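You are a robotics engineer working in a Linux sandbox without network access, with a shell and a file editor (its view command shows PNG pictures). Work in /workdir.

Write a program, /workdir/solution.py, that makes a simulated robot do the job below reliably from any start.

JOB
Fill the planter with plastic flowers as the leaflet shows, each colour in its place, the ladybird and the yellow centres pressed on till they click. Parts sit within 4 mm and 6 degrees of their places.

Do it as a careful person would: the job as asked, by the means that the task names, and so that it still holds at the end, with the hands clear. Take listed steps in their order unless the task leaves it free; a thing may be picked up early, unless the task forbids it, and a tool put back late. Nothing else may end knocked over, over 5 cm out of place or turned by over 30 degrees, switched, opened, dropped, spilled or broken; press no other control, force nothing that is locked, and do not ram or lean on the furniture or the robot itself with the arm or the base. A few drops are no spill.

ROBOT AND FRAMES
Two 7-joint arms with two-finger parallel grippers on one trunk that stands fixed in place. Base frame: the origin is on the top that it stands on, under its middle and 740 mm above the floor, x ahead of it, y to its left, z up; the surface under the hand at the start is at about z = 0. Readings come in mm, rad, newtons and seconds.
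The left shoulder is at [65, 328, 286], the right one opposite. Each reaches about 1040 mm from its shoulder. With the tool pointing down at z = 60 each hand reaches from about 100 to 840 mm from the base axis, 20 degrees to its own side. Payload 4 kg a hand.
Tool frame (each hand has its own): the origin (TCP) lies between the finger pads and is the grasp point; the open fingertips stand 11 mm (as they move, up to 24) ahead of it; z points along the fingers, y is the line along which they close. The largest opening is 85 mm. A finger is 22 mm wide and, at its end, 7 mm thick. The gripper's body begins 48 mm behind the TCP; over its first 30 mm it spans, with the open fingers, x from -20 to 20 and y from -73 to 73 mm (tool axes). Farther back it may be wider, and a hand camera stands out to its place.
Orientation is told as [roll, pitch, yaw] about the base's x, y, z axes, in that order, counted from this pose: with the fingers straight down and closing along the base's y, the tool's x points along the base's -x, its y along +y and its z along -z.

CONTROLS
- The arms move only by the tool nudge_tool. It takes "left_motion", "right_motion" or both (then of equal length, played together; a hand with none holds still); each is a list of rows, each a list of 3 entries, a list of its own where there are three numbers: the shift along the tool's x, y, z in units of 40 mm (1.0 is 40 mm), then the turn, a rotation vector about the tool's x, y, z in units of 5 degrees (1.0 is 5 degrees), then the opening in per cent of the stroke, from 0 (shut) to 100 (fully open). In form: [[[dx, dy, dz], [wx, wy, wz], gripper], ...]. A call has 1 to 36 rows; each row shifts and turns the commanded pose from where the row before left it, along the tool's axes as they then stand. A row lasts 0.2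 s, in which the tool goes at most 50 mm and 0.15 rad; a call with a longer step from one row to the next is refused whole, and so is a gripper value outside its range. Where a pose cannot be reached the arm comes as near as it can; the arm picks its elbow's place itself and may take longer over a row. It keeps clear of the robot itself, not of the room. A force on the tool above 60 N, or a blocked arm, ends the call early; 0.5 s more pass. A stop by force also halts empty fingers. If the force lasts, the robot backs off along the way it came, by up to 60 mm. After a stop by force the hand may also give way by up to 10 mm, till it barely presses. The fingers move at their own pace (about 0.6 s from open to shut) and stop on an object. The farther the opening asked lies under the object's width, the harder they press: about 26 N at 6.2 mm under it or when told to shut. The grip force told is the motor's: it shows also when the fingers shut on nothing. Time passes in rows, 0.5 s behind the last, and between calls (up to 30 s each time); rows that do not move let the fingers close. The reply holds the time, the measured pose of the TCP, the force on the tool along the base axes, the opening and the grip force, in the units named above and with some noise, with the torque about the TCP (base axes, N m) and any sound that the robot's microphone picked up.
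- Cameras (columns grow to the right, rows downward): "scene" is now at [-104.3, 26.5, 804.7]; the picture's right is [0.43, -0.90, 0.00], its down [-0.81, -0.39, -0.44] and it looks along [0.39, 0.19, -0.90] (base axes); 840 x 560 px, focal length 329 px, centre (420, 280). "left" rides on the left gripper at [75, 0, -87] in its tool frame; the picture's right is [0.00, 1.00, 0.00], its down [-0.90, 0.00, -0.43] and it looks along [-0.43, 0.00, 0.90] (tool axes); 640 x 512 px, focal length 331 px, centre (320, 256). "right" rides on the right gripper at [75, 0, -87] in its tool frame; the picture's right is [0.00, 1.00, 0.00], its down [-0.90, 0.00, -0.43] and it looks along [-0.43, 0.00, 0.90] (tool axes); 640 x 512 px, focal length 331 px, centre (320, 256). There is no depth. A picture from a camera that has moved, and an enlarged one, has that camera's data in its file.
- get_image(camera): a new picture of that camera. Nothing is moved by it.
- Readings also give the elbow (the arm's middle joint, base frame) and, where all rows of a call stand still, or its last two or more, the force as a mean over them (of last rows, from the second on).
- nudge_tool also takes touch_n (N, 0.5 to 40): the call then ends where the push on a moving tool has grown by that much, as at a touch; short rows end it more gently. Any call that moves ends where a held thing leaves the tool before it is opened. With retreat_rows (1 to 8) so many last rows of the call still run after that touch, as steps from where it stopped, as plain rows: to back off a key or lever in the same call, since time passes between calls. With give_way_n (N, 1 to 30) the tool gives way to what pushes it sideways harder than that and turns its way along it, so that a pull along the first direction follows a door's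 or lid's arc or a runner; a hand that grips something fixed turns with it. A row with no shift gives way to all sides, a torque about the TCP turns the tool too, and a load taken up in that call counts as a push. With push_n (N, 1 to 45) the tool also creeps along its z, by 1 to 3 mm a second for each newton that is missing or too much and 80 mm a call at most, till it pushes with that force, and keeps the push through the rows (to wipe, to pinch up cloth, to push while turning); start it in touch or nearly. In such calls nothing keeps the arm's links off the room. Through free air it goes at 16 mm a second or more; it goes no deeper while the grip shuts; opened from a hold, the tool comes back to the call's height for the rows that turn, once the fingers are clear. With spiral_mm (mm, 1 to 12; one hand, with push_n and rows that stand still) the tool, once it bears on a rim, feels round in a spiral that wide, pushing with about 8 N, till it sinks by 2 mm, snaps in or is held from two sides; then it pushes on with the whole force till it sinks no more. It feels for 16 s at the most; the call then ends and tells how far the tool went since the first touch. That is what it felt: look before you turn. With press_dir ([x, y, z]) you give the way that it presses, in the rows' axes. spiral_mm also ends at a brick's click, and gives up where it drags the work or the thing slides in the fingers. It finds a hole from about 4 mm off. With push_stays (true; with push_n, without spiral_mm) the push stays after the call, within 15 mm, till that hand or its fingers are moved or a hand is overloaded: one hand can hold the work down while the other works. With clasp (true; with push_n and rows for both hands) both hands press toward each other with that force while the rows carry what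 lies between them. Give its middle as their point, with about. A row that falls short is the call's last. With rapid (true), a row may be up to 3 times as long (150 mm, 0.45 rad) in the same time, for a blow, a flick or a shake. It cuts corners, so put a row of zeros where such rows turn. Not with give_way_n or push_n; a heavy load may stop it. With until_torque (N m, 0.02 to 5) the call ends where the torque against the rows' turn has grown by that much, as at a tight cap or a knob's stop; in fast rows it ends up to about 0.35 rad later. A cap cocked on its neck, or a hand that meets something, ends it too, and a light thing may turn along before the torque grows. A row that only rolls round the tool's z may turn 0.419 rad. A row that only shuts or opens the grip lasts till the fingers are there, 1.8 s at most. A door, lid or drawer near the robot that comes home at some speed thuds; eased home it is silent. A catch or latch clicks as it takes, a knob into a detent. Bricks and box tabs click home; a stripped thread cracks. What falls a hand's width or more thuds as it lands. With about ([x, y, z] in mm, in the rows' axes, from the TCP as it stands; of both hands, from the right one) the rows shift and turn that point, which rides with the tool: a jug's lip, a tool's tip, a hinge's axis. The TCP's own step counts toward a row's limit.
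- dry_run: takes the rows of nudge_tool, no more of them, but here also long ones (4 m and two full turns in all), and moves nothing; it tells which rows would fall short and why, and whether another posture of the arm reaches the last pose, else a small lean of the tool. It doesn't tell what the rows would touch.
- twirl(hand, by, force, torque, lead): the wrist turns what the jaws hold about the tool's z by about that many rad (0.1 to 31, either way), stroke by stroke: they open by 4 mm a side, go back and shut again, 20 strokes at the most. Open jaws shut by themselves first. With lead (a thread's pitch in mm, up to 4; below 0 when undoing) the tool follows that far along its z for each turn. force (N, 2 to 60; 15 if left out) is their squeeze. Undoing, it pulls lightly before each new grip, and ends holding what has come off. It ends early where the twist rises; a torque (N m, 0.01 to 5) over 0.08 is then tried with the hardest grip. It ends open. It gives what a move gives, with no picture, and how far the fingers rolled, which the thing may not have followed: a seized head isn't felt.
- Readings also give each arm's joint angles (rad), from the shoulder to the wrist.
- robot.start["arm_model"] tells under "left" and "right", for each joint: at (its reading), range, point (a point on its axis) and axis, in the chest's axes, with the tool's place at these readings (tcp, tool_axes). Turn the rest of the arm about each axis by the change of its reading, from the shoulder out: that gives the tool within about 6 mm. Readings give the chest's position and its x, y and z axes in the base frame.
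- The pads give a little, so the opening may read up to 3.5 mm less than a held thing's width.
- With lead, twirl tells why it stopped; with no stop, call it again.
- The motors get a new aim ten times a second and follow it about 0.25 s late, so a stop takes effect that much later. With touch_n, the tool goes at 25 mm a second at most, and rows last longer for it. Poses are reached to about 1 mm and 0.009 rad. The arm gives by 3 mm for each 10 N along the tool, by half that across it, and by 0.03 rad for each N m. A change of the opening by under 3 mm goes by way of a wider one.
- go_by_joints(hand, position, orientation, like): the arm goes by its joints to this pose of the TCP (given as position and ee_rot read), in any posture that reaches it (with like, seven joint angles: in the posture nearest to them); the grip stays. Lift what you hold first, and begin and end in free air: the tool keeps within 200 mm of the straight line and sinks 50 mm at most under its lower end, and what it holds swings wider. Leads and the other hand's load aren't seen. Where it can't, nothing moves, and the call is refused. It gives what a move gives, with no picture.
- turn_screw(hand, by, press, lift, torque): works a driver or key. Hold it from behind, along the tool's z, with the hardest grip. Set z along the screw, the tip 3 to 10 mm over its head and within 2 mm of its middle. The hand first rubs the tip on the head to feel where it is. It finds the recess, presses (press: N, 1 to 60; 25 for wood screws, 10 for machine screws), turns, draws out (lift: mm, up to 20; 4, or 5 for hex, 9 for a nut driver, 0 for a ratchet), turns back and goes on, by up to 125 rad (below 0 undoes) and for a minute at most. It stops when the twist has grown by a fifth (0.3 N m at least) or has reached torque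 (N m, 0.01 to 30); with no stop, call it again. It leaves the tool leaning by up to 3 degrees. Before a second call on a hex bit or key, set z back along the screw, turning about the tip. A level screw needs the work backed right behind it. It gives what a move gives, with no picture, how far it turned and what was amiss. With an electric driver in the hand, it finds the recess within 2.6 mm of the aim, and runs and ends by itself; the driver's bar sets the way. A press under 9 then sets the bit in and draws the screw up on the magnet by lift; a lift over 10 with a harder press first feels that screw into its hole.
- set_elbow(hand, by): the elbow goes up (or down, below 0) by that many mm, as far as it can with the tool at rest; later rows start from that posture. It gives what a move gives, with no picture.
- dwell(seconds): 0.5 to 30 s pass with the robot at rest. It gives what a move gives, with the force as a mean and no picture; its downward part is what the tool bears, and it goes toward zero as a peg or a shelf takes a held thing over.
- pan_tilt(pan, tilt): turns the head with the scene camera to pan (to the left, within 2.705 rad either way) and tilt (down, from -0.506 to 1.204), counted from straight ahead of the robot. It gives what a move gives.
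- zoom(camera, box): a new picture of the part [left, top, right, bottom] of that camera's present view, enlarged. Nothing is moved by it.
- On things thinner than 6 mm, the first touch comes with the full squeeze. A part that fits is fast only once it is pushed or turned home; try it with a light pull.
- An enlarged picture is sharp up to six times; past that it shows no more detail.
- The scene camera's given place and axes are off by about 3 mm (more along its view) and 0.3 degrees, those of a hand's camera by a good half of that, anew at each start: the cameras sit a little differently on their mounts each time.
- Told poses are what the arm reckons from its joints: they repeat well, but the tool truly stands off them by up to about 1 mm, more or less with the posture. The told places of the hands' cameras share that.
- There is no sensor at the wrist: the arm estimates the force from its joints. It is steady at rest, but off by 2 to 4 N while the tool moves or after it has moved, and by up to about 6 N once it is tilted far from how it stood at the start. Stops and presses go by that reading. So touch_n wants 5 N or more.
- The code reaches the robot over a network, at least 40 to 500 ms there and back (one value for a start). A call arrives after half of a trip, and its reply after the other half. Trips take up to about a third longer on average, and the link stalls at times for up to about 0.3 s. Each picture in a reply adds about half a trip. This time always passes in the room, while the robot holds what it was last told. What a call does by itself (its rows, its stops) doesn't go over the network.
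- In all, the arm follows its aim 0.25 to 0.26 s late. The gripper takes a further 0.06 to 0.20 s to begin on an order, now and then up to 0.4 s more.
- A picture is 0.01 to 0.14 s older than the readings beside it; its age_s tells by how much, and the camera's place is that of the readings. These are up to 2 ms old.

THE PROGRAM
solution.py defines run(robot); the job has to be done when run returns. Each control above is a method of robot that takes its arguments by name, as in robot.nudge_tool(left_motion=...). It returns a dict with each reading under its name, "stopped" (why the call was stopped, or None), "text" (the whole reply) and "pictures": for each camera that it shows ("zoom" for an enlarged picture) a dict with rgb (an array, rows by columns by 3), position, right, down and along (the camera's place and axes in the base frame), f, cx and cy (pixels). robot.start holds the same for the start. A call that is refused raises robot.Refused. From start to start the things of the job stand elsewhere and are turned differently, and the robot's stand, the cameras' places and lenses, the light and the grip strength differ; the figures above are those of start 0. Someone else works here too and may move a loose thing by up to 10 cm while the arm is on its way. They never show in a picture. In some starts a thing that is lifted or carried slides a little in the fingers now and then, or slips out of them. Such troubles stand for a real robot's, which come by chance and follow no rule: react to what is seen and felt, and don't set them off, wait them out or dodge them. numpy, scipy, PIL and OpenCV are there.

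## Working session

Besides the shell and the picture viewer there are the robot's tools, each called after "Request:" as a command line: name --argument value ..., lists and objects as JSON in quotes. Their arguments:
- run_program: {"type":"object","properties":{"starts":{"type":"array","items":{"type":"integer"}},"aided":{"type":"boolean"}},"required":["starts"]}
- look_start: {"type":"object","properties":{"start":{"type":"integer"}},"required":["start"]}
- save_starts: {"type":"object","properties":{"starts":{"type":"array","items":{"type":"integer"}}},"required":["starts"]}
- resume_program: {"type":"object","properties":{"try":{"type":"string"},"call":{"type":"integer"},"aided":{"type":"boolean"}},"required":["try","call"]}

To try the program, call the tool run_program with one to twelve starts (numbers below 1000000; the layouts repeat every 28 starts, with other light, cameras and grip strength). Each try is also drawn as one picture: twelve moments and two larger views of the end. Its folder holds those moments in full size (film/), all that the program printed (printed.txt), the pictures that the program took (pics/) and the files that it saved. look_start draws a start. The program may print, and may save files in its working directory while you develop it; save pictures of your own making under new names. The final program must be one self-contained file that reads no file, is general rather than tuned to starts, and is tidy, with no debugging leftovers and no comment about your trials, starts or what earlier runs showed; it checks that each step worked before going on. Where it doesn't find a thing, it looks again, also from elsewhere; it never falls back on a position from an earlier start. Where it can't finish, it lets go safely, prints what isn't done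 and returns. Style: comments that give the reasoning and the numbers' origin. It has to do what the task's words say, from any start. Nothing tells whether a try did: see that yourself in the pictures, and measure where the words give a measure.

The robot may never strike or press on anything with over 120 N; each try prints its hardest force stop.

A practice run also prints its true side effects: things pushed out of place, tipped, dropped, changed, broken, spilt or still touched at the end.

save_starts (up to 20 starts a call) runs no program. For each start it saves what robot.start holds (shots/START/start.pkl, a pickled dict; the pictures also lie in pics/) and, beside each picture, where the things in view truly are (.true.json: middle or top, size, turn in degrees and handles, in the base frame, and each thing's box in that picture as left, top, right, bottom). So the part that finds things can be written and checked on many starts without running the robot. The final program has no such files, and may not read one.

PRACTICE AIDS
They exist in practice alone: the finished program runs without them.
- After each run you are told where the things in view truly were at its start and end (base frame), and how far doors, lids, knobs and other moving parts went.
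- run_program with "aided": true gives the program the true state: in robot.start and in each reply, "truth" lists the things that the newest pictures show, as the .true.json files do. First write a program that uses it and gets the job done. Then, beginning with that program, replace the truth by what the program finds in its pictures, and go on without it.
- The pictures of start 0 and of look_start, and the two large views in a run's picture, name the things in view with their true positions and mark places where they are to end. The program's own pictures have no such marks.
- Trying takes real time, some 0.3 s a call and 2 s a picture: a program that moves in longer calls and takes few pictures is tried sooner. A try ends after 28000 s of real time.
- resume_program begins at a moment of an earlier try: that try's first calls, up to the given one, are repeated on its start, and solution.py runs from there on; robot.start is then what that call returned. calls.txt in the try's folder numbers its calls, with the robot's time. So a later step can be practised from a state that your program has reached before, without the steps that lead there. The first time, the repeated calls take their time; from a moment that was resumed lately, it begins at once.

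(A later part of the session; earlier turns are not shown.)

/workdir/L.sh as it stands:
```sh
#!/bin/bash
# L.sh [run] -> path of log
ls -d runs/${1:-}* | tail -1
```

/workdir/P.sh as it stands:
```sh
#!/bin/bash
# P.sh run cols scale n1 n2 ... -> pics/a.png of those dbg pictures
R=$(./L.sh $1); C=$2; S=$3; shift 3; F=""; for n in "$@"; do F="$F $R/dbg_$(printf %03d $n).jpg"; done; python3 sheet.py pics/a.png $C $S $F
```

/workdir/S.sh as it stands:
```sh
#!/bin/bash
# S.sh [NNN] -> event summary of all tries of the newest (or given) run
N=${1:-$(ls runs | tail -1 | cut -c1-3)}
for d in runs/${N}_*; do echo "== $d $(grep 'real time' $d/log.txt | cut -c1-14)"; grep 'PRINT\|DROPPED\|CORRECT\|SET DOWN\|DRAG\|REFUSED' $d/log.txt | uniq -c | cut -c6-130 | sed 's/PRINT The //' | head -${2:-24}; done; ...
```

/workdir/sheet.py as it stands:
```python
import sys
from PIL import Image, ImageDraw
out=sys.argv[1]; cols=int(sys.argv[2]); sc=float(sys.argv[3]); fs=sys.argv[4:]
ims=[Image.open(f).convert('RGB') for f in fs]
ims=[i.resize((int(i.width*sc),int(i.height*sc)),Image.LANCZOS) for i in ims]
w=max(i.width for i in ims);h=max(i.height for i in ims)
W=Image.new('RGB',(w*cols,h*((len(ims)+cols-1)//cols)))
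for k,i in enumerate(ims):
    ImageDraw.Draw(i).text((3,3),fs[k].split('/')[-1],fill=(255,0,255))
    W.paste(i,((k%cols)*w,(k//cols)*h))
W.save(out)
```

Request:
run_program --starts '[35,45,33,44,46,47,48,49,50,51,52,53]' --aided true

```text
start 35: the program ran to its end; ended at 1621 s after 1075 calls; force stops 0; side effects: none; picture: runs/039_start35/film.png
truly, at the start (base frame, mm): marbled planter middle [246.0, 31.0, 24.0], turned 171.0 degrees; tall stem middle [440.0, -215.0, 78.0], turned -94.0 degrees; flower head middle [221.0, 178.0, 6.0], turned 167.0 degrees; leaf collar middle [333.0, 145.0, 7.0], turned 84.0 degrees; short stem middle [435.0, -306.0, 58.0], turned -94.0 degrees; flower head middle [311.0, -163.0, 6.0], turned 78.0 degrees; tall stem middle [438.0, -261.0, 78.0], turned -94.0 degrees; flower head middle [222.0, 288.0, 6.0], turned -23.0 degrees; leaf collar middle [565.0, 173.0, 7.0], turned 13.0 degrees; short stem middle [443.0, -169.0, 58.0], turned -94.0 degrees; flower head middle [427.0, 349.0, 6.0], turned -1.0 degrees; tall stem middle [432.0, -352.0, 78.0], turned -94.0 degrees; flower head middle [197.0, 384.0, 6.0], turned 46.0 degrees; leaf collar middle [453.0, 199.0, 7.0], turned -169.0 degrees; flower centre middle [273.0, -82.0, 7.0], turned 122.0 degrees; flower centre middle [542.0, -399.0, 7.0], turned 100.0 degrees
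truly, at the end (base frame, mm): marbled planter middle [246.0, 31.0, 24.0], turned 171.0 degrees; tall stem middle [363.0, 2.0, 84.0], turned -118.0 degrees; flower head middle [361.0, 2.0, 143.0], turned 171.0 degrees; leaf collar middle [363.0, 2.0, 77.0], turned -9.0 degrees; short stem middle [186.0, 30.0, 64.0], turned -73.0 degrees; flower head middle [302.0, 11.0, 103.0], turned 171.0 degrees; tall stem middle [245.0, 21.0, 84.0], turned -162.0 degrees; flower head middle [247.0, 20.0, 143.0], turned -45.0 degrees; leaf collar middle [126.0, 40.0, 77.0], turned 171.0 degrees; flower head middle [188.0, 29.0, 103.0], turned -45.0 degrees; tall stem middle [126.0, 40.0, 84.0], turned -13.0 degrees; flower head middle [124.0, 40.0, 143.0], turned 171.0 degrees; leaf collar middle [245.0, 21.0, 77.0], turned 171.0 degrees; flower centre middle [304.0, 11.0, 116.0], turned 142.0 degrees; flower centre middle [245.0, 21.0, 156.0], turned 165.0 degrees; flower centre middle [186.0, 30.0, 116.0], turned 160.0 degrees
The planter is finished.

start 45: the program ran to its end; ended at 1596 s after 926 calls; force stops 0; side effects: none; picture: runs/039_start45/film.png
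truly, at the start (base frame, mm): marbled planter middle [184.0, 549.0, 24.0], turned -154.0 degrees; tall stem middle [486.0, 266.0, 78.0], turned -85.0 degrees; flower head middle [642.0, 823.0, 6.0], turned -35.0 degrees; leaf collar middle [296.0, 371.0, 7.0], turned -113.0 degrees; short stem middle [494.0, 174.0, 58.0], turned -85.0 degrees; flower head middle [494.0, 532.0, 6.0], turned 154.0 degrees; tall stem middle [490.0, 220.0, 78.0], turned -85.0 degrees; flower head middle [190.0, 719.0, 6.0], turned 66.0 degrees; leaf collar middle [425.0, 685.0, 7.0], turned -159.0 degrees; short stem middle [482.0, 312.0, 58.0], turned -85.0 degrees; flower head middle [419.0, 839.0, 6.0], turned -133.0 degrees; tall stem middle [498.0, 128.0, 78.0], turned -85.0 degrees; flower head middle [318.0, 869.0, 6.0], turned 78.0 degrees; leaf collar middle [104.0, 766.0, 7.0], turned -54.0 degrees; flower centre middle [174.0, 342.0, 7.0], turned 155.0 degrees; flower centre middle [166.0, 179.0, 7.0], turned 101.0 degrees
truly, at the end (base frame, mm): marbled planter middle [184.0, 549.0, 24.0], turned -154.0 degrees; tall stem middle [296.0, 593.0, 84.0], turned 90.0 degrees; flower head middle [297.0, 590.0, 143.0], turned -82.0 degrees; leaf collar middle [296.0, 593.0, 77.0], turned -154.0 degrees; short stem middle [134.0, 514.0, 64.0], turned -74.0 degrees; flower head middle [240.0, 565.0, 103.0], turned -155.0 degrees; tall stem middle [188.0, 540.0, 84.0], turned -15.0 degrees; flower head middle [189.0, 542.0, 143.0], turned 64.0 degrees; leaf collar middle [80.0, 487.0, 77.0], turned 26.0 degrees; short stem middle [242.0, 566.0, 64.0], turned 91.0 degrees; flower head middle [132.0, 513.0, 103.0], turned -154.0 degrees; tall stem middle [80.0, 487.0, 84.0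], turned 16.0 degrees; flower head middle [78.0, 489.0, 143.0], turned 132.0 degrees; leaf collar middle [188.0, 540.0, 77.0], turned 26.0 degrees; flower centre middle [134.0, 514.0, 116.0], turned -90.0 degrees; flower centre middle [242.0, 566.0, 116.0], turned 90.0 degrees
The planter is finished.

start 33: the program ran to its end; ended at 1403 s after 880 calls; force stops 0; side effects: none; picture: runs/039_start33/film.png
truly, at the start (base frame, mm): marbled planter middle [310.0, -21.0, 24.0], turned -90.0 degrees; tall stem middle [442.0, -237.0, 78.0], turned -106.0 degrees; flower head middle [293.0, 188.0, 6.0], turned -107.0 degrees; leaf collar middle [477.0, 116.0, 7.0], turned -77.0 degrees; short stem middle [418.0, -326.0, 58.0], turned -106.0 degrees; flower head middle [113.0, 147.0, 6.0], turned -18.0 degrees; tall stem middle [430.0, -281.0, 78.0], turned -106.0 degrees; flower head middle [224.0, 72.0, 6.0], turned -110.0 degrees; leaf collar middle [219.0, 352.0, 7.0], turned 81.0 degrees; short stem middle [455.0, -193.0, 58.0], turned -106.0 degrees; flower head middle [441.0, 311.0, 6.0], turned -101.0 degrees; tall stem middle [405.0, -370.0, 78.0], turned -106.0 degrees; flower head middle [441.0, -78.0, 6.0], turned 128.0 degrees; leaf collar middle [402.0, 136.0, 7.0], turned -4.0 degrees; flower centre middle [430.0, 52.0, 7.0], turned 79.0 degrees; flower centre middle [183.0, -73.0, 7.0], turned 180.0 degrees
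truly, at the end (base frame, mm): marbled planter middle [311.0, -21.0, 24.0], turned -90.0 degrees; tall stem middle [321.0, 99.0, 84.0], turned -166.0 degrees; flower head middle [320.0, 101.0, 143.0], turned 125.0 degrees; leaf collar middle [321.0, -21.0, 77.0], turned 90.0 degrees; short stem middle [320.0, -81.0, 64.0], turned -166.0 degrees; flower head middle [322.0, 37.0, 103.0], turned -89.0 degrees; tall stem middle [321.0, -21.0, 84.0], turned -63.0 degrees; flower head middle [319.0, -21.0, 143.0], turned -163.0 degrees; leaf collar middle [321.0, -141.0, 77.0], turned 90.0 degrees; short stem middle [321.0, 39.0, 64.0], turned -55.0 degrees; flower head middle [319.0, -82.0, 103.0], turned -162.0 degrees; tall stem middle [321.0, -140.0, 84.0], turned -45.0 degrees; flower head middle [319.0, -139.0, 143.0], turned 125.0 degrees; leaf collar middle [321.0, 99.0, 77.0], turned 90.0 degrees; flower centre middle [321.0, -21.0, 156.0], turned 93.0 degrees; flower centre middle [321.0, 99.0, 156.0], turned -121.0 degrees
The planter is finished.

start 44: the program ran to its end; ended at 1762 s after 957 calls; force stops 0; side effects: none; picture: runs/039_start44/film.png
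truly, at the start (base frame, mm): marbled planter middle [316.0, 71.0, 24.0], turned 1.0 degrees; tall stem middle [463.0, -232.0, 78.0], turned -87.0 degrees; flower head middle [366.0, 296.0, 6.0], turned -166.0 degrees; leaf collar middle [415.0, 211.0, 7.0], turned 134.0 degrees; short stem middle [467.0, -323.0, 58.0], turned -87.0 degrees; flower head middle [286.0, 265.0, 6.0], turned -179.0 degrees; tall stem middle [465.0, -278.0, 78.0], turned -87.0 degrees; flower head middle [354.0, 486.0, 6.0], turned 163.0 degrees; leaf collar middle [305.0, 177.0, 7.0], turned -127.0 degrees; short stem middle [460.0, -186.0, 58.0], turned -87.0 degrees; flower head middle [516.0, 392.0, 6.0], turned -78.0 degrees; tall stem middle [470.0, -369.0, 78.0], turned -87.0 degrees; flower head middle [159.0, 224.0, 6.0], turned -115.0 degrees; leaf collar middle [441.0, 489.0, 7.0], turned 47.0 degrees; flower centre middle [464.0, -46.0, 7.0], turned 89.0 degrees; flower centre middle [306.0, -2.0, 7.0], turned -10.0 degrees
truly, at the end (base frame, mm): marbled planter middle [316.0, 71.0, 24.0], turned 1.0 degrees; tall stem middle [195.0, 78.0, 84.0], turned -131.0 degrees; flower head middle [193.0, 79.0, 143.0], turned 145.0 degrees; leaf collar middle [315.0, 81.0, 77.0], turned 1.0 degrees; flower head middle [253.0, 77.0, 103.0], turned -143.0 degrees; tall stem middle [315.0, 81.0, 84.0], turned -4.0 degrees; flower head middle [313.0, 82.0, 143.0], turned 144.0 degrees; leaf collar middle [196.0, 78.0, 77.0], turned 1.0 degrees; short stem middle [255.0, 79.0, 64.0], turned -71.0 degrees; flower head middle [376.0, 81.0, 103.0], turned -70.0 degrees; tall stem middle [435.0, 84.0, 84.0], turned -41.0 degrees; flower head middle [436.0, 82.0, 143.0], turned -72.0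 degrees; leaf collar middle [435.0, 84.0, 77.0], turned -179.0 degrees; flower centre middle [315.0, 81.0, 156.0], turned 81.0 degrees; flower centre middle [255.0, 79.0, 116.0], turned 126.0 degrees; flower centre middle [375.0, 82.0, 116.0], turned 179.0 degrees
The planter is finished.

start 46: the program ran to its end; ended at 1262 s after 842 calls; force stops 0; side effects: none; picture: runs/039_start46/film.png
truly, at the start (base frame, mm): marbled planter middle [241.0, -46.0, 24.0], turned -77.0 degrees; tall stem middle [449.0, -303.0, 78.0], turned -91.0 degrees; flower head middle [465.0, -151.0, 6.0], turned 130.0 degrees; leaf collar middle [408.0, -37.0, 7.0], turned -86.0 degrees; short stem middle [447.0, -395.0, 58.0], turned -91.0 degrees; flower head middle [302.0, 200.0, 6.0], turned -8.0 degrees; tall stem middle [448.0, -349.0, 78.0], turned -91.0 degrees; flower head middle [148.0, 167.0, 6.0], turned 41.0 degrees; leaf collar middle [457.0, 297.0, 7.0], turned 144.0 degrees; short stem middle [449.0, -257.0, 58.0], turned -91.0 degrees; flower head middle [344.0, 274.0, 6.0], turned 24.0 degrees; tall stem middle [447.0, -441.0, 78.0], turned -91.0 degrees; flower head middle [561.0, 320.0, 6.0], turned 43.0 degrees; leaf collar middle [366.0, 401.0, 7.0], turned -144.0 degrees; flower centre middle [544.0, -254.0, 7.0], turned 27.0 degrees; flower centre middle [330.0, -404.0, 7.0], turned 49.0 degrees
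truly, at the end (base frame, mm): marbled planter middle [241.0, -46.0, 24.0], turned -77.0 degrees; tall stem middle [225.0, 73.0, 84.0], turned 12.0 degrees; flower head middle [223.0, 74.0, 143.0], turned 138.0 degrees; leaf collar middle [225.0, 73.0, 77.0], turned -78.0 degrees; short stem middle [264.0, -102.0, 64.0], turned 26.0 degrees; flower head middle [236.0, 16.0, 103.0], turned 139.0 degrees; tall stem middle [251.0, -44.0, 84.0], turned -19.0 degrees; flower head middle [254.0, -44.0, 143.0], turned -6.0 degrees; leaf collar middle [251.0, -44.0, 77.0], turned -77.0 degrees; short stem middle [238.0, 15.0, 64.0], turned 27.0 degrees; flower head middle [263.0, -101.0, 103.0], turned 138.0 degrees; tall stem middle [277.0, -161.0, 84.0], turned -33.0 degrees; flower head middle [275.0, -160.0, 143.0], turned 138.0 degrees; leaf collar middle [277.0, -161.0, 77.0], turned -77.0 degrees; flower centre middle [225.0, 73.0, 156.0], turned 54.0 degrees; flower centre middle [251.0, -44.0, 156.0], turned 136.0 degrees
The planter is finished.

start 47: the program ran to its end; ended at 1127 s after 816 calls; force stops 0; side effects: none; picture: runs/039_start47/film.png
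truly, at the start (base frame, mm): marbled planter middle [290.0, -42.0, 24.0], turned -91.0 degrees; tall stem middle [462.0, -280.0, 78.0], turned -104.0 degrees; flower head middle [155.0, 175.0, 6.0], turned -48.0 degrees; leaf collar middle [423.0, -3.0, 7.0], turned 77.0 degrees; short stem middle [440.0, -370.0, 58.0], turned -104.0 degrees; flower head middle [489.0, 320.0, 6.0], turned -93.0 degrees; tall stem middle [451.0, -325.0, 78.0], turned -104.0 degrees; flower head middle [406.0, 107.0, 6.0], turned -131.0 degrees; leaf collar middle [580.0, 373.0, 7.0], turned 113.0 degrees; short stem middle [473.0, -236.0, 58.0], turned -104.0 degrees; flower head middle [195.0, -93.0, 6.0], turned 55.0 degrees; tall stem middle [429.0, -414.0, 78.0], turned -104.0 degrees; flower head middle [368.0, 339.0, 6.0], turned -10.0 degrees; leaf collar middle [266.0, 199.0, 7.0], turned -47.0 degrees; flower centre middle [401.0, -130.0, 7.0], turned 156.0 degrees; flower centre middle [265.0, -300.0, 7.0], turned -53.0 degrees
truly, at the end (base frame, mm): marbled planter middle [289.0, -43.0, 24.0], turned -90.0 degrees; tall stem middle [299.0, 77.0, 84.0], turned 2.0 degrees; flower head middle [298.0, 76.0, 143.0], turned -163.0 degrees; leaf collar middle [299.0, 77.0, 77.0], turned 90.0 degrees; short stem middle [299.0, -103.0, 64.0], turned -138.0 degrees; flower head middle [300.0, 15.0, 103.0], turned -90.0 degrees; tall stem middle [299.0, -43.0, 84.0], turned -43.0 degrees; flower head middle [299.0, -46.0, 143.0], turned -90.0 degrees; leaf collar middle [299.0, -163.0, 77.0], turned 90.0 degrees; short stem middle [299.0, 17.0, 64.0], turned 40.0 degrees; flower head middle [299.0, -101.0, 103.0], turned 54.0 degrees; tall stem middle [299.0, -163.0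, 84.0], turned -44.0 degrees; flower head middle [301.0, -164.0, 143.0], turned -19.0 degrees; leaf collar middle [299.0, -43.0, 77.0], turned -90.0 degrees; flower centre middle [299.0, 17.0, 116.0], turned 96.0 degrees; flower centre middle [299.0, -43.0, 156.0], turned -53.0 degrees
The planter is finished.

start 48: the program ran to its end; ended at 1258 s after 899 calls; force stops 0; side effects: none; picture: runs/039_start48/film.png
truly, at the start (base frame, mm): marbled planter middle [334.0, -50.0, 24.0], turned -93.0 degrees; tall stem middle [493.0, -329.0, 78.0], turned -95.0 degrees; flower head middle [398.0, 428.0, 6.0], turned 98.0 degrees; leaf collar middle [224.0, 342.0, 7.0], turned 13.0 degrees; short stem middle [485.0, -421.0, 58.0], turned -95.0 degrees; flower head middle [146.0, -86.0, 6.0], turned -113.0 degrees; tall stem middle [489.0, -375.0, 78.0], turned -95.0 degrees; flower head middle [179.0, 127.0, 6.0], turned -35.0 degrees; leaf collar middle [295.0, 171.0, 7.0], turned 122.0 degrees; short stem middle [497.0, -283.0, 58.0], turned -95.0 degrees; flower head middle [434.0, 160.0, 6.0], turned -104.0 degrees; tall stem middle [482.0, -467.0, 78.0], turned -95.0 degrees; flower head middle [310.0, 377.0, 6.0], turned 150.0 degrees; leaf collar middle [453.0, 76.0, 7.0], turned -180.0 degrees; flower centre middle [310.0, -298.0, 7.0], turned -158.0 degrees; flower centre middle [396.0, -306.0, 7.0], turned 59.0 degrees
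truly, at the end (base frame, mm): marbled planter middle [334.0, -50.0, 24.0], turned -93.0 degrees; tall stem middle [351.0, 69.0, 84.0], turned 7.0 degrees; flower head middle [352.0, 71.0, 143.0], turned 48.0 degrees; leaf collar middle [338.0, -171.0, 77.0], turned -93.0 degrees; short stem middle [341.0, -111.0, 64.0], turned -7.0 degrees; flower head middle [348.0, 7.0, 103.0], turned -94.0 degrees; tall stem middle [345.0, -51.0, 84.0], turned -39.0 degrees; flower head middle [345.0, -53.0, 143.0], turned -93.0 degrees; leaf collar middle [344.0, -50.0, 77.0], turned -93.0 degrees; short stem middle [347.0, 9.0, 64.0], turned -176.0 degrees; flower head middle [340.0, -109.0, 103.0], turned 123.0 degrees; tall stem middle [338.0, -170.0, 84.0], turned -84.0 degrees; flower head middle [340.0, -171.0, 143.0], turned -22.0 degrees; leaf collar middle [351.0, 69.0, 77.0], turned 87.0 degrees; flower centre middle [341.0, -111.0, 116.0], turned -70.0 degrees; flower centre middle [351.0, 69.0, 156.0], turned 116.0 degrees
The planter is finished.

start 49: the program ran to its end; ended at 1177 s after 800 calls; force stops 0; side effects: none; picture: runs/039_start49/film.png
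truly, at the start (base frame, mm): marbled planter middle [345.0, 46.0, 24.0], turned 178.0 degrees; tall stem middle [520.0, -240.0, 78.0], turned -96.0 degrees; flower head middle [402.0, 362.0, 6.0], turned 84.0 degrees; leaf collar middle [283.0, 431.0, 7.0], turned 115.0 degrees; short stem middle [511.0, -332.0, 58.0], turned -96.0 degrees; flower head middle [368.0, 260.0, 6.0], turned 57.0 degrees; tall stem middle [515.0, -286.0, 78.0], turned -96.0 degrees; flower head middle [390.0, 515.0, 6.0], turned -76.0 degrees; leaf collar middle [371.0, 170.0, 7.0], turned -90.0 degrees; short stem middle [525.0, -195.0, 58.0], turned -96.0 degrees; flower head middle [422.0, 437.0, 6.0], turned -153.0 degrees; tall stem middle [506.0, -378.0, 78.0], turned -96.0 degrees; flower head middle [462.0, 255.0, 6.0], turned -26.0 degrees; leaf collar middle [181.0, 155.0, 7.0], turned 58.0 degrees; flower centre middle [141.0, 1.0, 7.0], turned 68.0 degrees; flower centre middle [328.0, -78.0, 7.0], turned 92.0 degrees
truly, at the end (base frame, mm): marbled planter middle [345.0, 46.0, 24.0], turned 178.0 degrees; tall stem middle [464.0, 32.0, 84.0], turned -99.0 degrees; flower head middle [466.0, 31.0, 143.0], turned -38.0 degrees; leaf collar middle [224.0, 40.0, 77.0], turned -2.0 degrees; short stem middle [284.0, 38.0, 64.0], turned -82.0 degrees; flower head middle [402.0, 34.0, 103.0], turned 178.0 degrees; tall stem middle [345.0, 36.0, 84.0], turned -68.0 degrees; flower head middle [346.0, 35.0, 143.0], turned -38.0 degrees; leaf collar middle [465.0, 32.0, 77.0], turned 178.0 degrees; short stem middle [405.0, 34.0, 64.0], turned -82.0 degrees; flower head middle [286.0, 37.0, 103.0], turned -38.0 degrees; tall stem middle [225.0, 40.0, 84.0], turned -22.0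 degrees; flower head middle [224.0, 37.0, 143.0], turned -110.0 degrees; leaf collar middle [344.0, 35.0, 77.0], turned -2.0 degrees; flower centre middle [284.0, 38.0, 116.0], turned 156.0 degrees; flower centre middle [405.0, 34.0, 116.0], turned 1.0 degrees
The planter is finished.

start 50: the program ran to its end; ended at 1319 s after 869 calls; force stops 0; side effects: none; picture: runs/039_start50/film.png
truly, at the start (base frame, mm): marbled planter middle [263.0, 17.0, 24.0], turned -88.0 degrees; tall stem middle [477.0, -246.0, 78.0], turned -97.0 degrees; flower head middle [402.0, 148.0, 6.0], turned 127.0 degrees; leaf collar middle [136.0, 184.0, 7.0], turned -143.0 degrees; short stem middle [466.0, -337.0, 58.0], turned -97.0 degrees; flower head middle [321.0, 222.0, 6.0], turned -176.0 degrees; tall stem middle [472.0, -291.0, 78.0], turned -97.0 degrees; flower head middle [233.0, 293.0, 6.0], turned 2.0 degrees; leaf collar middle [421.0, 404.0, 7.0], turned 4.0 degrees; short stem middle [483.0, -200.0, 58.0], turned -97.0 degrees; flower head middle [328.0, 348.0, 6.0], turned 168.0 degrees; tall stem middle [460.0, -383.0, 78.0], turned -97.0 degrees; flower head middle [351.0, 24.0, 6.0], turned -98.0 degrees; leaf collar middle [224.0, 422.0, 7.0], turned -109.0 degrees; flower centre middle [164.0, -6.0, 7.0], turned -50.0 degrees; flower centre middle [300.0, -210.0, 7.0], turned -70.0 degrees
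truly, at the end (base frame, mm): marbled planter middle [263.0, 17.0, 24.0], turned -88.0 degrees; tall stem middle [270.0, 138.0, 84.0], turned -156.0 degrees; flower head middle [270.0, 140.0, 143.0], turned 55.0 degrees; leaf collar middle [269.0, 138.0, 77.0], turned -88.0 degrees; short stem middle [275.0, -42.0, 64.0], turned -170.0 degrees; flower head middle [269.0, 77.0, 103.0], turned -160.0 degrees; tall stem middle [274.0, 18.0, 84.0], turned -35.0 degrees; flower head middle [274.0, 16.0, 143.0], turned -88.0 degrees; leaf collar middle [277.0, -102.0, 77.0], turned -88.0 degrees; short stem middle [271.0, 78.0, 64.0], turned -20.0 degrees; flower head middle [273.0, -43.0, 103.0], turned -160.0 degrees; tall stem middle [278.0, -102.0, 84.0], turned 37.0 degrees; flower head middle [278.0, -104.0, 143.0], turned -88.0 degrees; leaf collar middle [274.0, 18.0, 77.0], turned -88.0 degrees; flower centre middle [271.0, 78.0, 116.0], turned -78.0 degrees; flower centre middle [270.0, 138.0, 156.0], turned -24.0 degrees
The planter is finished.

start 51: the program ran to its end; ended at 1250 s after 824 calls; force stops 0; side effects: none; picture: runs/039_start51/film.png
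truly, at the start (base frame, mm): marbled planter middle [256.0, 240.0, 24.0], turned -96.0 degrees; tall stem middle [450.0, -59.0, 78.0], turned -90.0 degrees; flower head middle [539.0, 570.0, 6.0], turned 88.0 degrees; leaf collar middle [277.0, 441.0, 7.0], turned 145.0 degrees; short stem middle [450.0, -151.0, 58.0], turned -90.0 degrees; tall stem middle [450.0, -105.0, 78.0], turned -90.0 degrees; leaf collar middle [407.0, 135.0, 7.0], turned 34.0 degrees; short stem middle [450.0, -13.0, 58.0], turned -90.0 degrees; flower head middle [457.0, 642.0, 6.0], turned 60.0 degrees; tall stem middle [450.0, -197.0, 78.0], turned -90.0 degrees; flower head middle [408.0, 348.0, 6.0], turned 86.0 degrees; leaf collar middle [394.0, 204.0, 7.0], turned -153.0 degrees; flower centre middle [293.0, -64.0, 7.0], turned 134.0 degrees; flower centre middle [376.0, 6.0, 7.0], turned -7.0 degrees; flower centre middle [210.0, -43.0, 7.0], turned 107.0 degrees; flower centre middle [370.0, 51.0, 7.0], turned -110.0 degrees
truly, at the end (base frame, mm): marbled planter middle [256.0, 240.0, 24.0], turned -96.0 degrees; tall stem middle [278.0, 358.0, 84.0], turned -21.0 degrees; flower head middle [280.0, 359.0, 143.0], turned 48.0 degrees; leaf collar middle [253.0, 119.0, 77.0], turned -96.0 degrees; short stem middle [259.0, 179.0, 64.0], turned -21.0 degrees; flower head middle [270.0, 300.0, 103.0], turned 120.0 degrees; tall stem middle [265.0, 238.0, 84.0], turned -35.0 degrees; flower head middle [266.0, 236.0, 143.0], turned -96.0 degrees; leaf collar middle [265.0, 238.0, 77.0], turned 84.0 degrees; short stem middle [272.0, 298.0, 64.0], turned 9.0 degrees; flower head middle [257.0, 178.0, 103.0], turned -168.0 degrees; tall stem middle [253.0, 119.0, 84.0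], turned -96.0 degrees; flower head middle [254.0, 120.0, 143.0], turned 48.0 degrees; leaf collar middle [278.0, 357.0, 77.0], turned 84.0 degrees; flower centre middle [253.0, 119.0, 156.0], turned 128.0 degrees; flower centre middle [278.0, 358.0, 156.0], turned 47.0 degrees
The planter is finished.

start 52: the program ran to its end; ended at 1225 s after 821 calls; force stops 0; side effects: none; picture: runs/039_start52/film.png
truly, at the start (base frame, mm): marbled planter middle [303.0, 82.0, 24.0], turned -85.0 degrees; tall stem middle [419.0, -96.0, 78.0], turned -98.0 degrees; flower head middle [427.0, 414.0, 6.0], turned -175.0 degrees; leaf collar middle [211.0, 29.0, 7.0], turned 89.0 degrees; short stem middle [406.0, -187.0, 58.0], turned -98.0 degrees; flower head middle [484.0, 74.0, 6.0], turned -178.0 degrees; tall stem middle [412.0, -141.0, 78.0], turned -98.0 degrees; flower head middle [458.0, 508.0, 6.0], turned -164.0 degrees; leaf collar middle [404.0, 96.0, 7.0], turned -178.0 degrees; short stem middle [425.0, -50.0, 58.0], turned -98.0 degrees; flower head middle [151.0, 128.0, 6.0], turned 87.0 degrees; tall stem middle [400.0, -232.0, 78.0], turned -98.0 degrees; flower head middle [144.0, 231.0, 6.0], turned 160.0 degrees; leaf collar middle [414.0, 280.0, 7.0], turned -28.0 degrees; flower centre middle [276.0, -113.0, 7.0], turned -131.0 degrees; flower centre middle [562.0, -321.0, 7.0], turned -59.0 degrees
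truly, at the end (base frame, mm): marbled planter middle [303.0, 82.0, 24.0], turned -85.0 degrees; tall stem middle [303.0, 202.0, 84.0], turned -18.0 degrees; flower head middle [301.0, 201.0, 143.0], turned -158.0 degrees; leaf collar middle [313.0, 82.0, 77.0], turned -85.0 degrees; short stem middle [318.0, 23.0, 64.0], turned -33.0 degrees; flower head middle [306.0, 144.0, 103.0], turned 130.0 degrees; tall stem middle [313.0, 82.0, 84.0], turned -78.0 degrees; flower head middle [311.0, 81.0, 143.0], turned -158.0 degrees; leaf collar middle [303.0, 202.0, 77.0], turned -85.0 degrees; short stem middle [308.0, 142.0, 64.0], turned -18.0 degrees; flower head middle [319.0, 24.0, 103.0], turned 59.0 degrees; tall stem middle [323.0, -37.0, 84.0], turned -78.0 degrees; flower head middle [321.0, -38.0, 143.0], turned -158.0 degrees; leaf collar middle [323.0, -37.0, 77.0], turned 95.0 degrees; flower centre middle [308.0, 142.0, 116.0], turned -66.0 degrees; flower centre middle [323.0, -37.0, 156.0], turned -85.0 degrees
The planter is finished.

start 53: the program ran to its end; ended at 1212 s after 850 calls; force stops 0; side effects: none; picture: runs/039_start53/film.png
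truly, at the start (base frame, mm): marbled planter middle [197.0, -105.0, 24.0], turned 95.0 degrees; tall stem middle [419.0, -309.0, 78.0], turned -100.0 degrees; flower head middle [428.0, 174.0, 6.0], turned -15.0 degrees; leaf collar middle [253.0, 154.0, 7.0], turned 13.0 degrees; short stem middle [402.0, -399.0, 58.0], turned -100.0 degrees; flower head middle [297.0, 12.0, 6.0], turned 164.0 degrees; tall stem middle [410.0, -354.0, 78.0], turned -100.0 degrees; flower head middle [335.0, 117.0, 6.0], turned 151.0 degrees; leaf collar middle [498.0, 409.0, 7.0], turned 33.0 degrees; short stem middle [427.0, -263.0, 58.0], turned -100.0 degrees; flower head middle [431.0, 299.0, 6.0], turned -130.0 degrees; tall stem middle [394.0, -444.0, 78.0], turned -100.0 degrees; flower head middle [156.0, 209.0, 6.0], turned 115.0 degrees; leaf collar middle [446.0, -5.0, 7.0], turned -109.0 degrees; flower centre middle [76.0, -230.0, 7.0], turned -101.0 degrees; flower centre middle [652.0, -448.0, 7.0], turned -104.0 degrees
truly, at the end (base frame, mm): marbled planter middle [197.0, -104.0, 24.0], turned 95.0 degrees; tall stem middle [198.0, -224.0, 84.0], turned -155.0 degrees; flower head middle [200.0, -223.0, 143.0], turned 23.0 degrees; leaf collar middle [198.0, -224.0, 77.0], turned -84.0 degrees; short stem middle [181.0, -45.0, 64.0], turned -6.0 degrees; flower head middle [192.0, -162.0, 103.0], turned 95.0 degrees; tall stem middle [187.0, -105.0, 84.0], turned -51.0 degrees; flower head middle [186.0, -107.0, 143.0], turned -122.0 degrees; leaf collar middle [176.0, 15.0, 77.0], turned -85.0 degrees; short stem middle [192.0, -164.0, 64.0], turned -155.0 degrees; flower head middle [181.0, -43.0, 103.0], turned 95.0 degrees; tall stem middle [176.0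, 15.0, 84.0], turned -18.0 degrees; flower head middle [175.0, 17.0, 143.0], turned 96.0 degrees; leaf collar middle [187.0, -105.0, 77.0], turned -85.0 degrees; flower centre middle [181.0, -45.0, 116.0], turned 145.0 degrees; flower centre middle [176.0, 15.0, 156.0], turned -39.0 degrees
The planter is finished.
```

```bash
cd /workdir && cp solution.py solution_039_debug.py && ./S.sh 039 14; cat > dev/ends.py <<'EOF'
import sys,glob,cv2,numpy as np
fs=sorted(glob.glob('/workdir/runs/%s_*/end.jpg'%sys.argv[1]))
ims=[]
for f in fs:
    im=cv2.resize(cv2.imread(f),(480,320),interpolation=cv2.INTER_AREA); cv2.putText(im,f.split('/')[-2],(5,20),0,.6,(0,0,255),2); ims.append(im)
while len(ims)%4: ims.append(ims[0]*0)
cv2.imwrite('/workdir/pics/a.png',np.vstack([np.hstack(ims[k:k+4]) for k in range(0,len(ims),4)]))
EOF
python3 dev/ends.py 039
```

```text
== runs/039_start33 real time 1332
 1 teal leaf collar of flower 3: it is no longer where it was seen. [1]
 1 DRAG right [96.  0.] [-27.5  -47.63   0.  ] True
 1 teal leaf collar of flower 3: the fingers could not get at it. [2]
 1 red head of flower 1: the right arm did not arrive (stopped in row 3 (right hand): the held thing left the tool;
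 1 DROPPED [293.21 189.51  29.64] yaw -33.1 tilt 0.2
 1 purple head of flower 3: the left arm did not arrive (stopped in row 6 (left hand): the held thing left the tool
 1 DROPPED [224.51  74.98 182.01] yaw 33.6 tilt 0.2
 1 planter is finished. [5]
== runs/039_start35 real time 1498
 1 red ladybird: it is no longer where it was seen. [1]
 1 green tall stem of flower 3: the right arm did not arrive (stopped (right hand): the held thing left the tool; t
 1 DROPPED [259.47  13.16 181.84] yaw 48.7 tilt 0.3
 1 SET DOWN [ 108.   -172.09    6.  ] yaw -89.9 tilt 90.0 [-112.   15.]
 1 DRAG left [ 94. -20.] [-55.   0.   0.] False
 1 teal leaf collar of flower 5: the fingers could not get at it. [3]
 1 DRAG right [104.   0.] [27.5  47.63  0.  ] False
 1 teal leaf collar of flower 5: the fingers could not get at it. [4]
 1 orange head of flower 4: the left arm did not arrive (stopped in row 1 (left hand): the held thing left the tool
 1 DROPPED [424.92 348.06  30.44] yaw 1.6 tilt 0.0
 1 planter is finished. [6]
== runs/039_start44 real time 1449
 1 green tall stem of flower 1: the right arm did not arrive (stopped (right hand): the held thing left the tool; t
 1 DROPPED [289.3   29.33 181.94] yaw 0.7 tilt 0.3
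 1 SET DOWN [156.   -60.05   6.  ] yaw 90.0 tilt 90.0 [141.  45.]
 1 SET DOWN [211.9  -59.82   0.01] yaw -149.9 tilt 0.2 [-20. -30.]
 1 green tall stem of flower 5: the right arm did not arrive (stopped (right hand): the held thing left the tool; t
 1 DROPPED [462.17  34.91 184.89] yaw 55.1 tilt 0.3
 1 SET DOWN [460.   -92.25   6.  ] yaw -90.2 tilt 90.0 [-32.   0.]
 1 planter is finished. [3]
== runs/039_start45 real time 1371
 1 white head of flower 2: it has slid too far in the fingers. [1]
 1 SET DOWN [355.93 500.13   0.54] yaw -30.1 tilt 1.3 [-0.  0.]
 1 white head of flower 2: the left arm did not arrive (stopped in row 3 (left hand): the held thing left the tool;
 1 DROPPED [360.04 501.53  29.33] yaw 39.2 tilt 0.2
 1 yellow centre of flower 4: the planter is out of sight. [3]
 1 SET DOWN [340.01 499.99   0.02] yaw 74.9 tilt 0.0 [ -1. -36.]
 1 SET DOWN [324. 484.   0.] yaw 75.2 tilt 0.0 [-0. -0.]
 1 planter is finished. [4]
== runs/039_start46 real time 1224
 1 teal leaf collar of flower 1: it is no longer where it was seen. [1]
 1 planter is finished. [2]
== runs/039_start47 real time 1130
 1 green short stem of flower 2: the right arm did not arrive (stopped (right hand): the held thing left the tool; 
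 1 DROPPED [315.91   5.36 182.  ] yaw 141.0 tilt 0.4
 1 planter is finished. [2]
== runs/039_start48 real time 1243
 1 teal leaf collar of flower 5: the left arm did not arrive (stopped (left hand): the held thing left the tool; th
 1 DROPPED [226.76 342.05 180.58] yaw 12.4 tilt 5.7
 1 red head of flower 1: the left arm did not arrive (stopped (left hand): the held thing left the tool; the comman
 1 DROPPED [391.21 230.14 181.73] yaw 74.3 tilt 9.9
 1 planter is finished. [3]
== runs/039_start49 real time 1179
 1 white head of flower 2: the fingers did not get hold of it. [1]
 1 white head of flower 2: it is no longer where it was seen. [2]
 1 planter is finished. [3]
== runs/039_start50 real time 1235
 1 red ladybird: it is no longer where it was seen. [1]
 1 planter is finished. [2]
== runs/039_start51 real time 1180
 1 DRAG left [ 34. -10.] [-47.63  27.5    0.  ] False
 1 teal leaf collar of flower 5: the fingers could not get at it. [1]
 1 planter is finished. [2]
== runs/039_start52 real time 1187
 1 teal leaf collar of flower 1: it is no longer where it was seen. [1]
 1 planter is finished. [2]
== runs/039_start53 real time 1201
 1 teal leaf collar of flower 5: it is no longer where it was seen. [1]
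 1 planter is finished. [2]
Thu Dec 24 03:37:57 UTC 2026
```

View /workdir/pics/a.png

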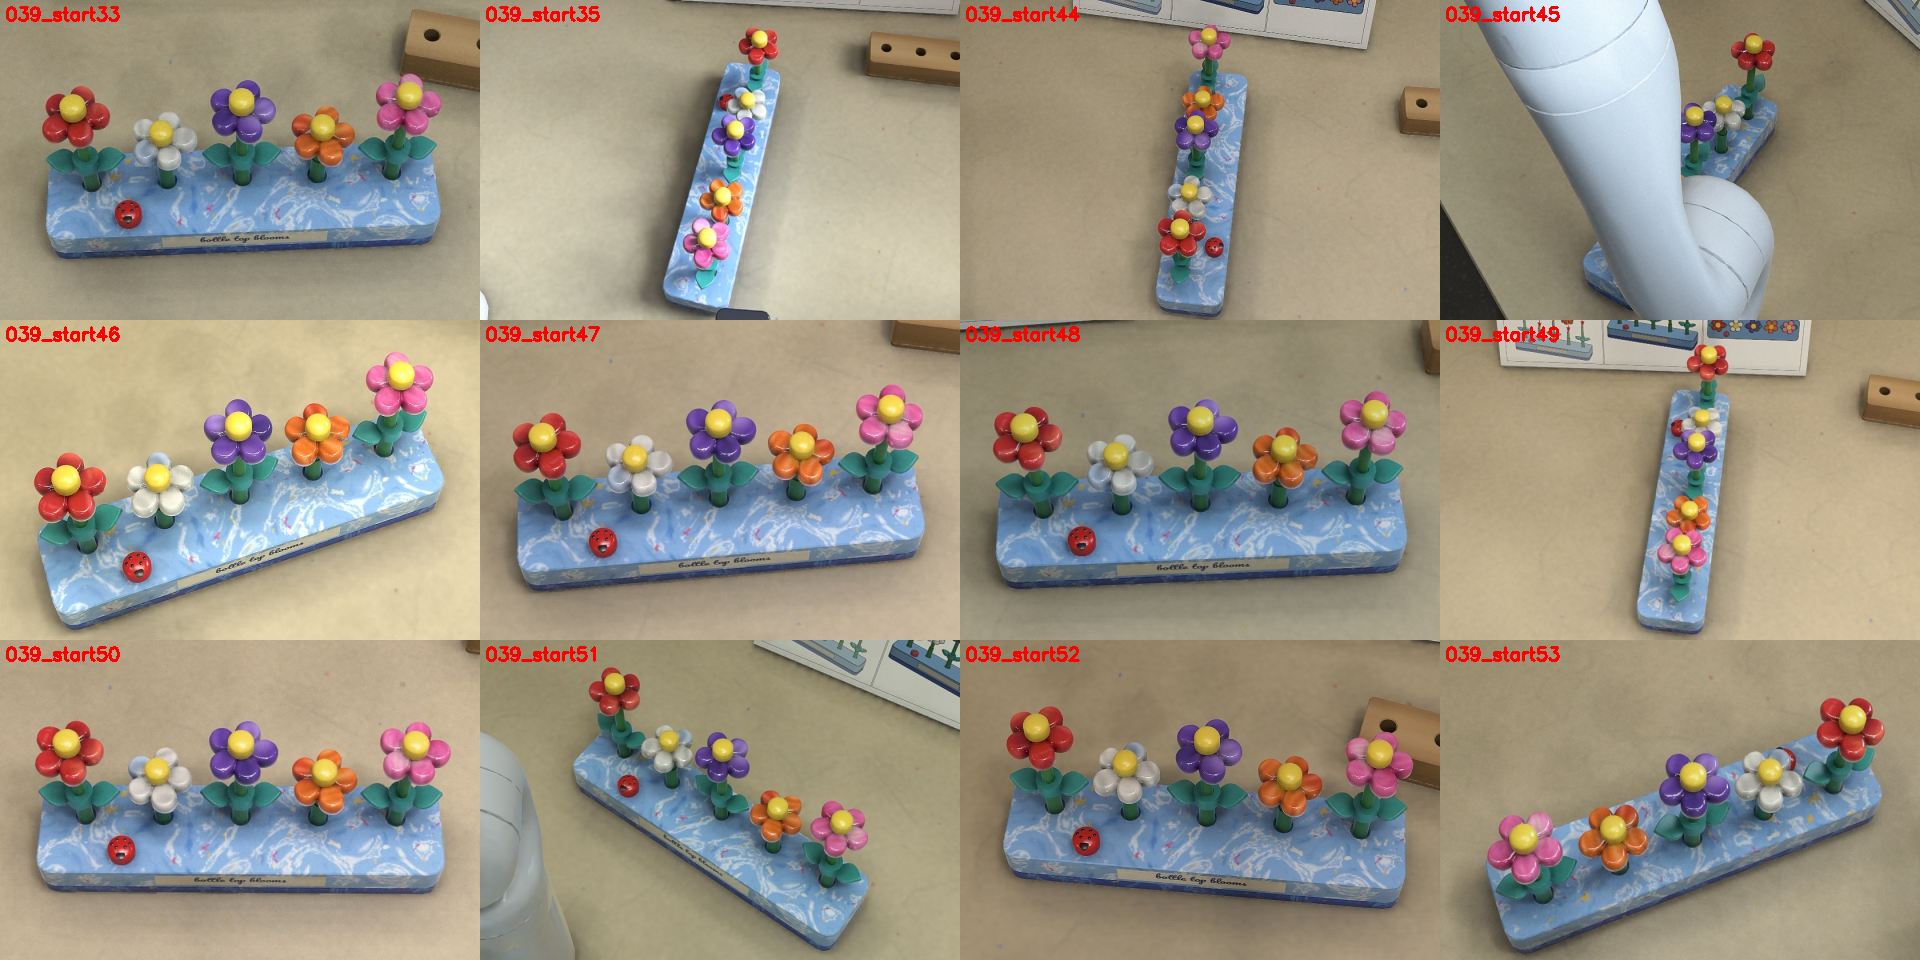

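```bash
cd /workdir; grep -n -B12 'out of sight' runs/039_start45/log.txt | grep -v '^\S*  \. ' | cut -c1-140; grep -n -B45 'out of sight' runs/039_start45/log.txt | grep 'planter \|flowers' | head -8 | cut -c1-140; echo; grep -n -B6 'DRAG' runs/039_start51/log.txt | cut -c1-170
```

```text
724-#167 planter  [229.25 511.31   0.  ] yaw -145.7 tilt 0.0 share 0.17
725-   flowers 0.04
726-#168 planter  [189.32 550.97   0.  ] yaw -154.1 tilt 0.0 share 0.57
727-   flowers 0.30
728-#169 planter  [293.76 593.17   0.  ] yaw -153.2 tilt 0.0 share 0.27
729-   flowers 0.13
730-#170 planter  [287.72 605.55   0.  ] yaw -152.7 tilt 0.0 share 0.28
731-   flowers 0.19
732-#171 planter  [326.95 619.25   0.  ] yaw -148.4 tilt 0.0 share 0.25
733-   flowers 0.09
734-#172 planter  [186.45 554.58   0.  ] yaw -153.8 tilt 0.0 share 0.49
735-   flowers 0.32
736:PRINT The yellow centre of flower 4: the planter is out of sight. [3]
691-#153 planter  [285.93 608.84   0.  ] yaw -144.1 tilt 0.0 share 0.00
692-   flowers 0.11
693-#154 planter  [285.93 608.84   0.  ] yaw -144.1 tilt 0.0 share 0.00
694-   flowers 0.11
695-#155 planter  [357.93 692.84   0.  ] yaw -132.7 tilt 0.0 share 0.00
696-   flowers 0.13
697-#156 planter  [357.93 692.84   0.  ] yaw -132.7 tilt 0.0 share 0.00
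698-   flowers 0.13

484-  . l 564.0 approach>hover>travel>follow>swing [275.8, 439.8, 202.0] [-0.002, -0.004, -2.665] F [0.5, -1.1, -0.6] w 29.3 0.0 q3 0.398  
485-  . l 565.1 hover>travel>move [275.7, 440.3, 157.7] [0.0, 0.0, -2.667] F [-1.3, -0.1, 0.7] w 29.3 0.1 q3 0.41  
486-  . l 566.5 approach>hover>set_opening>rest [275.5, 440.3, 157.3] [0.0, 0.0, -2.667] F [-2.2, 0.4, -0.2] w 85.1 0.1 q3 0.41  
487-#125 sight leaf collar [277.4  441.4   -0.24] yaw -35.2 tilt 0.0 share 1.00
488-#126 scan white head [ 83.81 452.61  -0.07] yaw 17.4 tilt 0.0 share 0.88
489-#127 scan purple head [186.57 559.87  -0.21] yaw -28.2 tilt 0.0 share 0.83
490:DRAG left [ 34. -10.] [-47.63  27.5    0.  ] False
```

```bash
cd /workdir && sed -n 655,702p runs/039_start45/log.txt | cut -c1-150; grep -n '^#.* planter' runs/039_start45/log.txt | awk '{print $1,$3,$4,$5,$NF}' | sed -n 18,34p; ./P.sh 039_start45 3 0.6 147 148 149 150 152 153
```

```text
  . l 1000.5 attempt>grasp>travel>follow>swing [259.3, 341.7, 159.5] [0.0, 0.0, 2.863] F [1.4, -0.7, 0.4] w 26.7 0.1 q3 -0.026  
  . l 1002.2 attempt>grasp>travel>follow>swing [211.0, 330.4, 159.1] [-0.002, -0.3, 2.606] F [1.3, -2.1, 0.5] w 26.7 0.0 q3 -0.026  
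  . l 1003.9 attempt>grasp>travel>follow>swing [178.8, 336.4, 159.7] [-0.004, -0.591, 2.358] F [1.5, -2.2, 1.4] w 26.7 0.1 q3 -0.017  
  . l 1005.5 grasp>travel>move [177.9, 337.4, 56.6] [-0.002, -0.595, 2.36] F [-0.1, -0.4, 1.4] w 26.7 0.0 q3 0.017  
#145 sight centre [173.81 342.52  -0.05] yaw 0.0 tilt 0.0 share 1.00
  . l 1007.4 attempt>grasp>move [179.0, 337.6, 57.2] [-0.003, -0.592, 2.36] F [0.3, -0.3, 0.7] w 26.7 0.0 q3 0.019  
  . l 1009.5 attempt>grasp>close_on [178.9, 337.3, 28.5] [-0.003, -0.592, 2.358] F [1.0, -0.5, 0.9] w 26.7 0.0 q3 0.042  
  . l 1010.9 grasp>close_on>set_opening>rest [178.7, 337.5, 28.5] [-0.003, -0.592, 2.36] F [1.1, -0.4, 1.1] w 17.5 26.7 q3 0.042  
grip [10.12  0.   27.61] 17.5
#146 hold centre [174.1  342.25   0.16] yaw -0.1 tilt 0.6 share 1.00
  . l 1013.2 work_through>attempt>move [179.2, 337.2, 58.5] [-0.003, -0.592, 2.358] F [-0.1, -0.6, -1.3] w 17.5 26.6 q3 0.016  
  . l 1015.7 travel>follow>move [178.6, 336.5, 211.0] [-0.001, -0.592, 2.36] F [0.4, -0.3, 0.9] w 17.5 26.2 q3 -0.042  
  . l 1017.4 attempt>put>travel>follow>swing [211.4, 331.2, 210.8] [0.0, -0.293, 2.607] F [-0.1, -1.6, -1.1] w 17.5 26.9 q3 0.075  
  . l 1019.1 attempt>put>travel>follow>swing [260.2, 342.2, 210.1] [0.004, 0.0, 2.862] F [-0.5, -2.2, -0.8] w 17.5 26.7 q3 0.045  
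  . l 1022.6 attempt>put>travel>follow>swing [153.3, 473.4, 210.2] [0.002, 0.005, -1.635] F [1.7, -1.0, -1.1] w 17.5 26.7 q3 0.016  
  . l 1024.4 attempt>put>travel>follow>swing [151.5, 466.0, 210.9] [0.0, -0.295, -1.373] F [-0.2, -2.1, -0.1] w 17.5 26.8 q3 0.035  
  . l 1026.1 attempt>put>travel>follow>swing [153.9, 474.4, 210.3] [0.002, -0.597, -1.117] F [-0.9, -3.3, -1.3] w 17.5 27.3 q3 -0.014  
  . l 1027.2 put>travel>move [153.3, 473.8, 210.5] [0.001, -0.595, -1.119] F [-2.3, -3.6, -1.9] w 17.5 26.5 q3 -0.012  
#147 hold centre [156.04 466.6  181.93] yaw 160.8 tilt 0.6 share 0.95
   in hand [-0.14  0.35 -0.1 ] yaw 0.0 tilt 1.4 slid 0.7 share 0.95 17.5
#148 planter  [183.65 548.53   0.  ] yaw -154.1 tilt 0.0 share 0.00
   flowers 0.51
#149 planter  [183.65 548.53   0.  ] yaw -154.1 tilt 0.0 share 0.00
   flowers 0.51
#150 planter  [285.93 608.84   0.  ] yaw -144.1 tilt 0.0 share 0.69
   flowers 0.08
#151 planter  [275.06 622.44   0.  ] yaw -123.2 tilt 0.0 share 0.38
   flowers 0.02
  . l 1031.9 attempt>put>travel>follow>swing [150.7, 464.9, 210.5] [0.002, -0.299, -1.377] F [0.8, -1.1, -0.4] w 17.5 26.8 q3 -0.115  
  . l 1033.8 attempt>put>travel>follow>swing [153.1, 473.5, 210.3] [0.002, 0.002, -1.639] F [0.2, -2.3, 0.3] w 17.5 26.4 q3 0.016  
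  . l 1036.0 attempt>put>travel>follow>swing [268.4, 531.8, 210.9] [0.002, 0.0, -1.456] F [-1.3, -3.5, 1.4] w 17.5 27.2 q3 0.012  
  . l 1037.8 attempt>put>travel>follow>swing [262.7, 520.8, 210.4] [0.0, -0.312, -1.198] F [-0.2, -2.4, -1.8] w 17.5 26.9 q3 0.026  
  . l 1039.6 attempt>put>travel>follow>swing [267.8, 532.1, 210.2] [0.002, -0.615, -0.943] F [-0.8, -4.4, -2.1] w 17.5 26.5 q3 0.047  
  . l 1040.7 put>travel>move [268.2, 531.9, 210.3] [0.002, -0.612, -0.944] F [-1.3, -4.1, -1.4] w 17.5 26.8 q3 0.047  
#152 hold centre [272.65 524.52 181.62] yaw 170.8 tilt 0.0 share 1.00
   in hand [-0.25  0.49 -0.33] yaw 0.0 tilt 1.9 slid 0.4 share 1.00 17.5
#153 planter  [285.93 608.84   0.  ] yaw -144.1 tilt 0.0 share 0.00
   flowers 0.11
#154 planter  [285.93 608.84   0.  ] yaw -144.1 tilt 0.0 share 0.00
   flowers 0.11
#155 planter  [357.93 692.84   0.  ] yaw -132.7 tilt 0.0 share 0.00
   flowers 0.13
#156 planter  [357.93 692.84   0.  ] yaw -132.7 tilt 0.0 share 0.00
   flowers 0.13
  . l 1045.1 travel>follow>move [267.8, 531.6, 419.8] [0.002, -0.612, -0.944] F [-0.8, -3.0, -1.0] w 17.5 26.8 q3 0.091  
  . l 1046.8 overviews>park>travel>follow>swing [263.1, 521.1, 419.6] [-0.002, -0.307, -1.203] F [-0.9, -1.9, -0.9] w 17.5 27.1 q3 -0.024  
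  . l 1048.6 overviews>park>travel>follow>swing [268.0, 532.0, 419.5] [-0.004, 0.005, -1.454] F [-1.4, -1.1, -0.7] w 17.5 26.9 q3 0.009  
  . l 1051.5 overviews>park>travel>follow>swing [91.4, 698.6, 419.9] [0.002, -0.003, -1.201] F [0.7, -3.2, 1.4] w 17.5 26.8 q3 0.08  
675:#148 [183.65 548.53 0. 0.00
677:#149 [183.65 548.53 0. 0.00
679:#150 [285.93 608.84 0. 0.69
681:#151 [275.06 622.44 0. 0.38
691:#153 [285.93 608.84 0. 0.00
693:#154 [285.93 608.84 0. 0.00
695:#155 [357.93 692.84 0. 0.00
697:#156 [357.93 692.84 0. 0.00
704:#157 [290.42 603.22 0. 0.27
706:#158 [291.31 603.53 0. 0.21
708:#159 [218.54 513.13 0. 0.13
710:#160 [185.99 552.21 0. 0.56
712:#161 [292.16 596.23 0. 0.20
714:#162 [287.35 606.07 0. 0.20
716:#163 [168.81 547.49 0. 0.28
718:#164 [183.97 554.58 0. 0.53
720:#165 [290.34 599.7 0. 0.34
```

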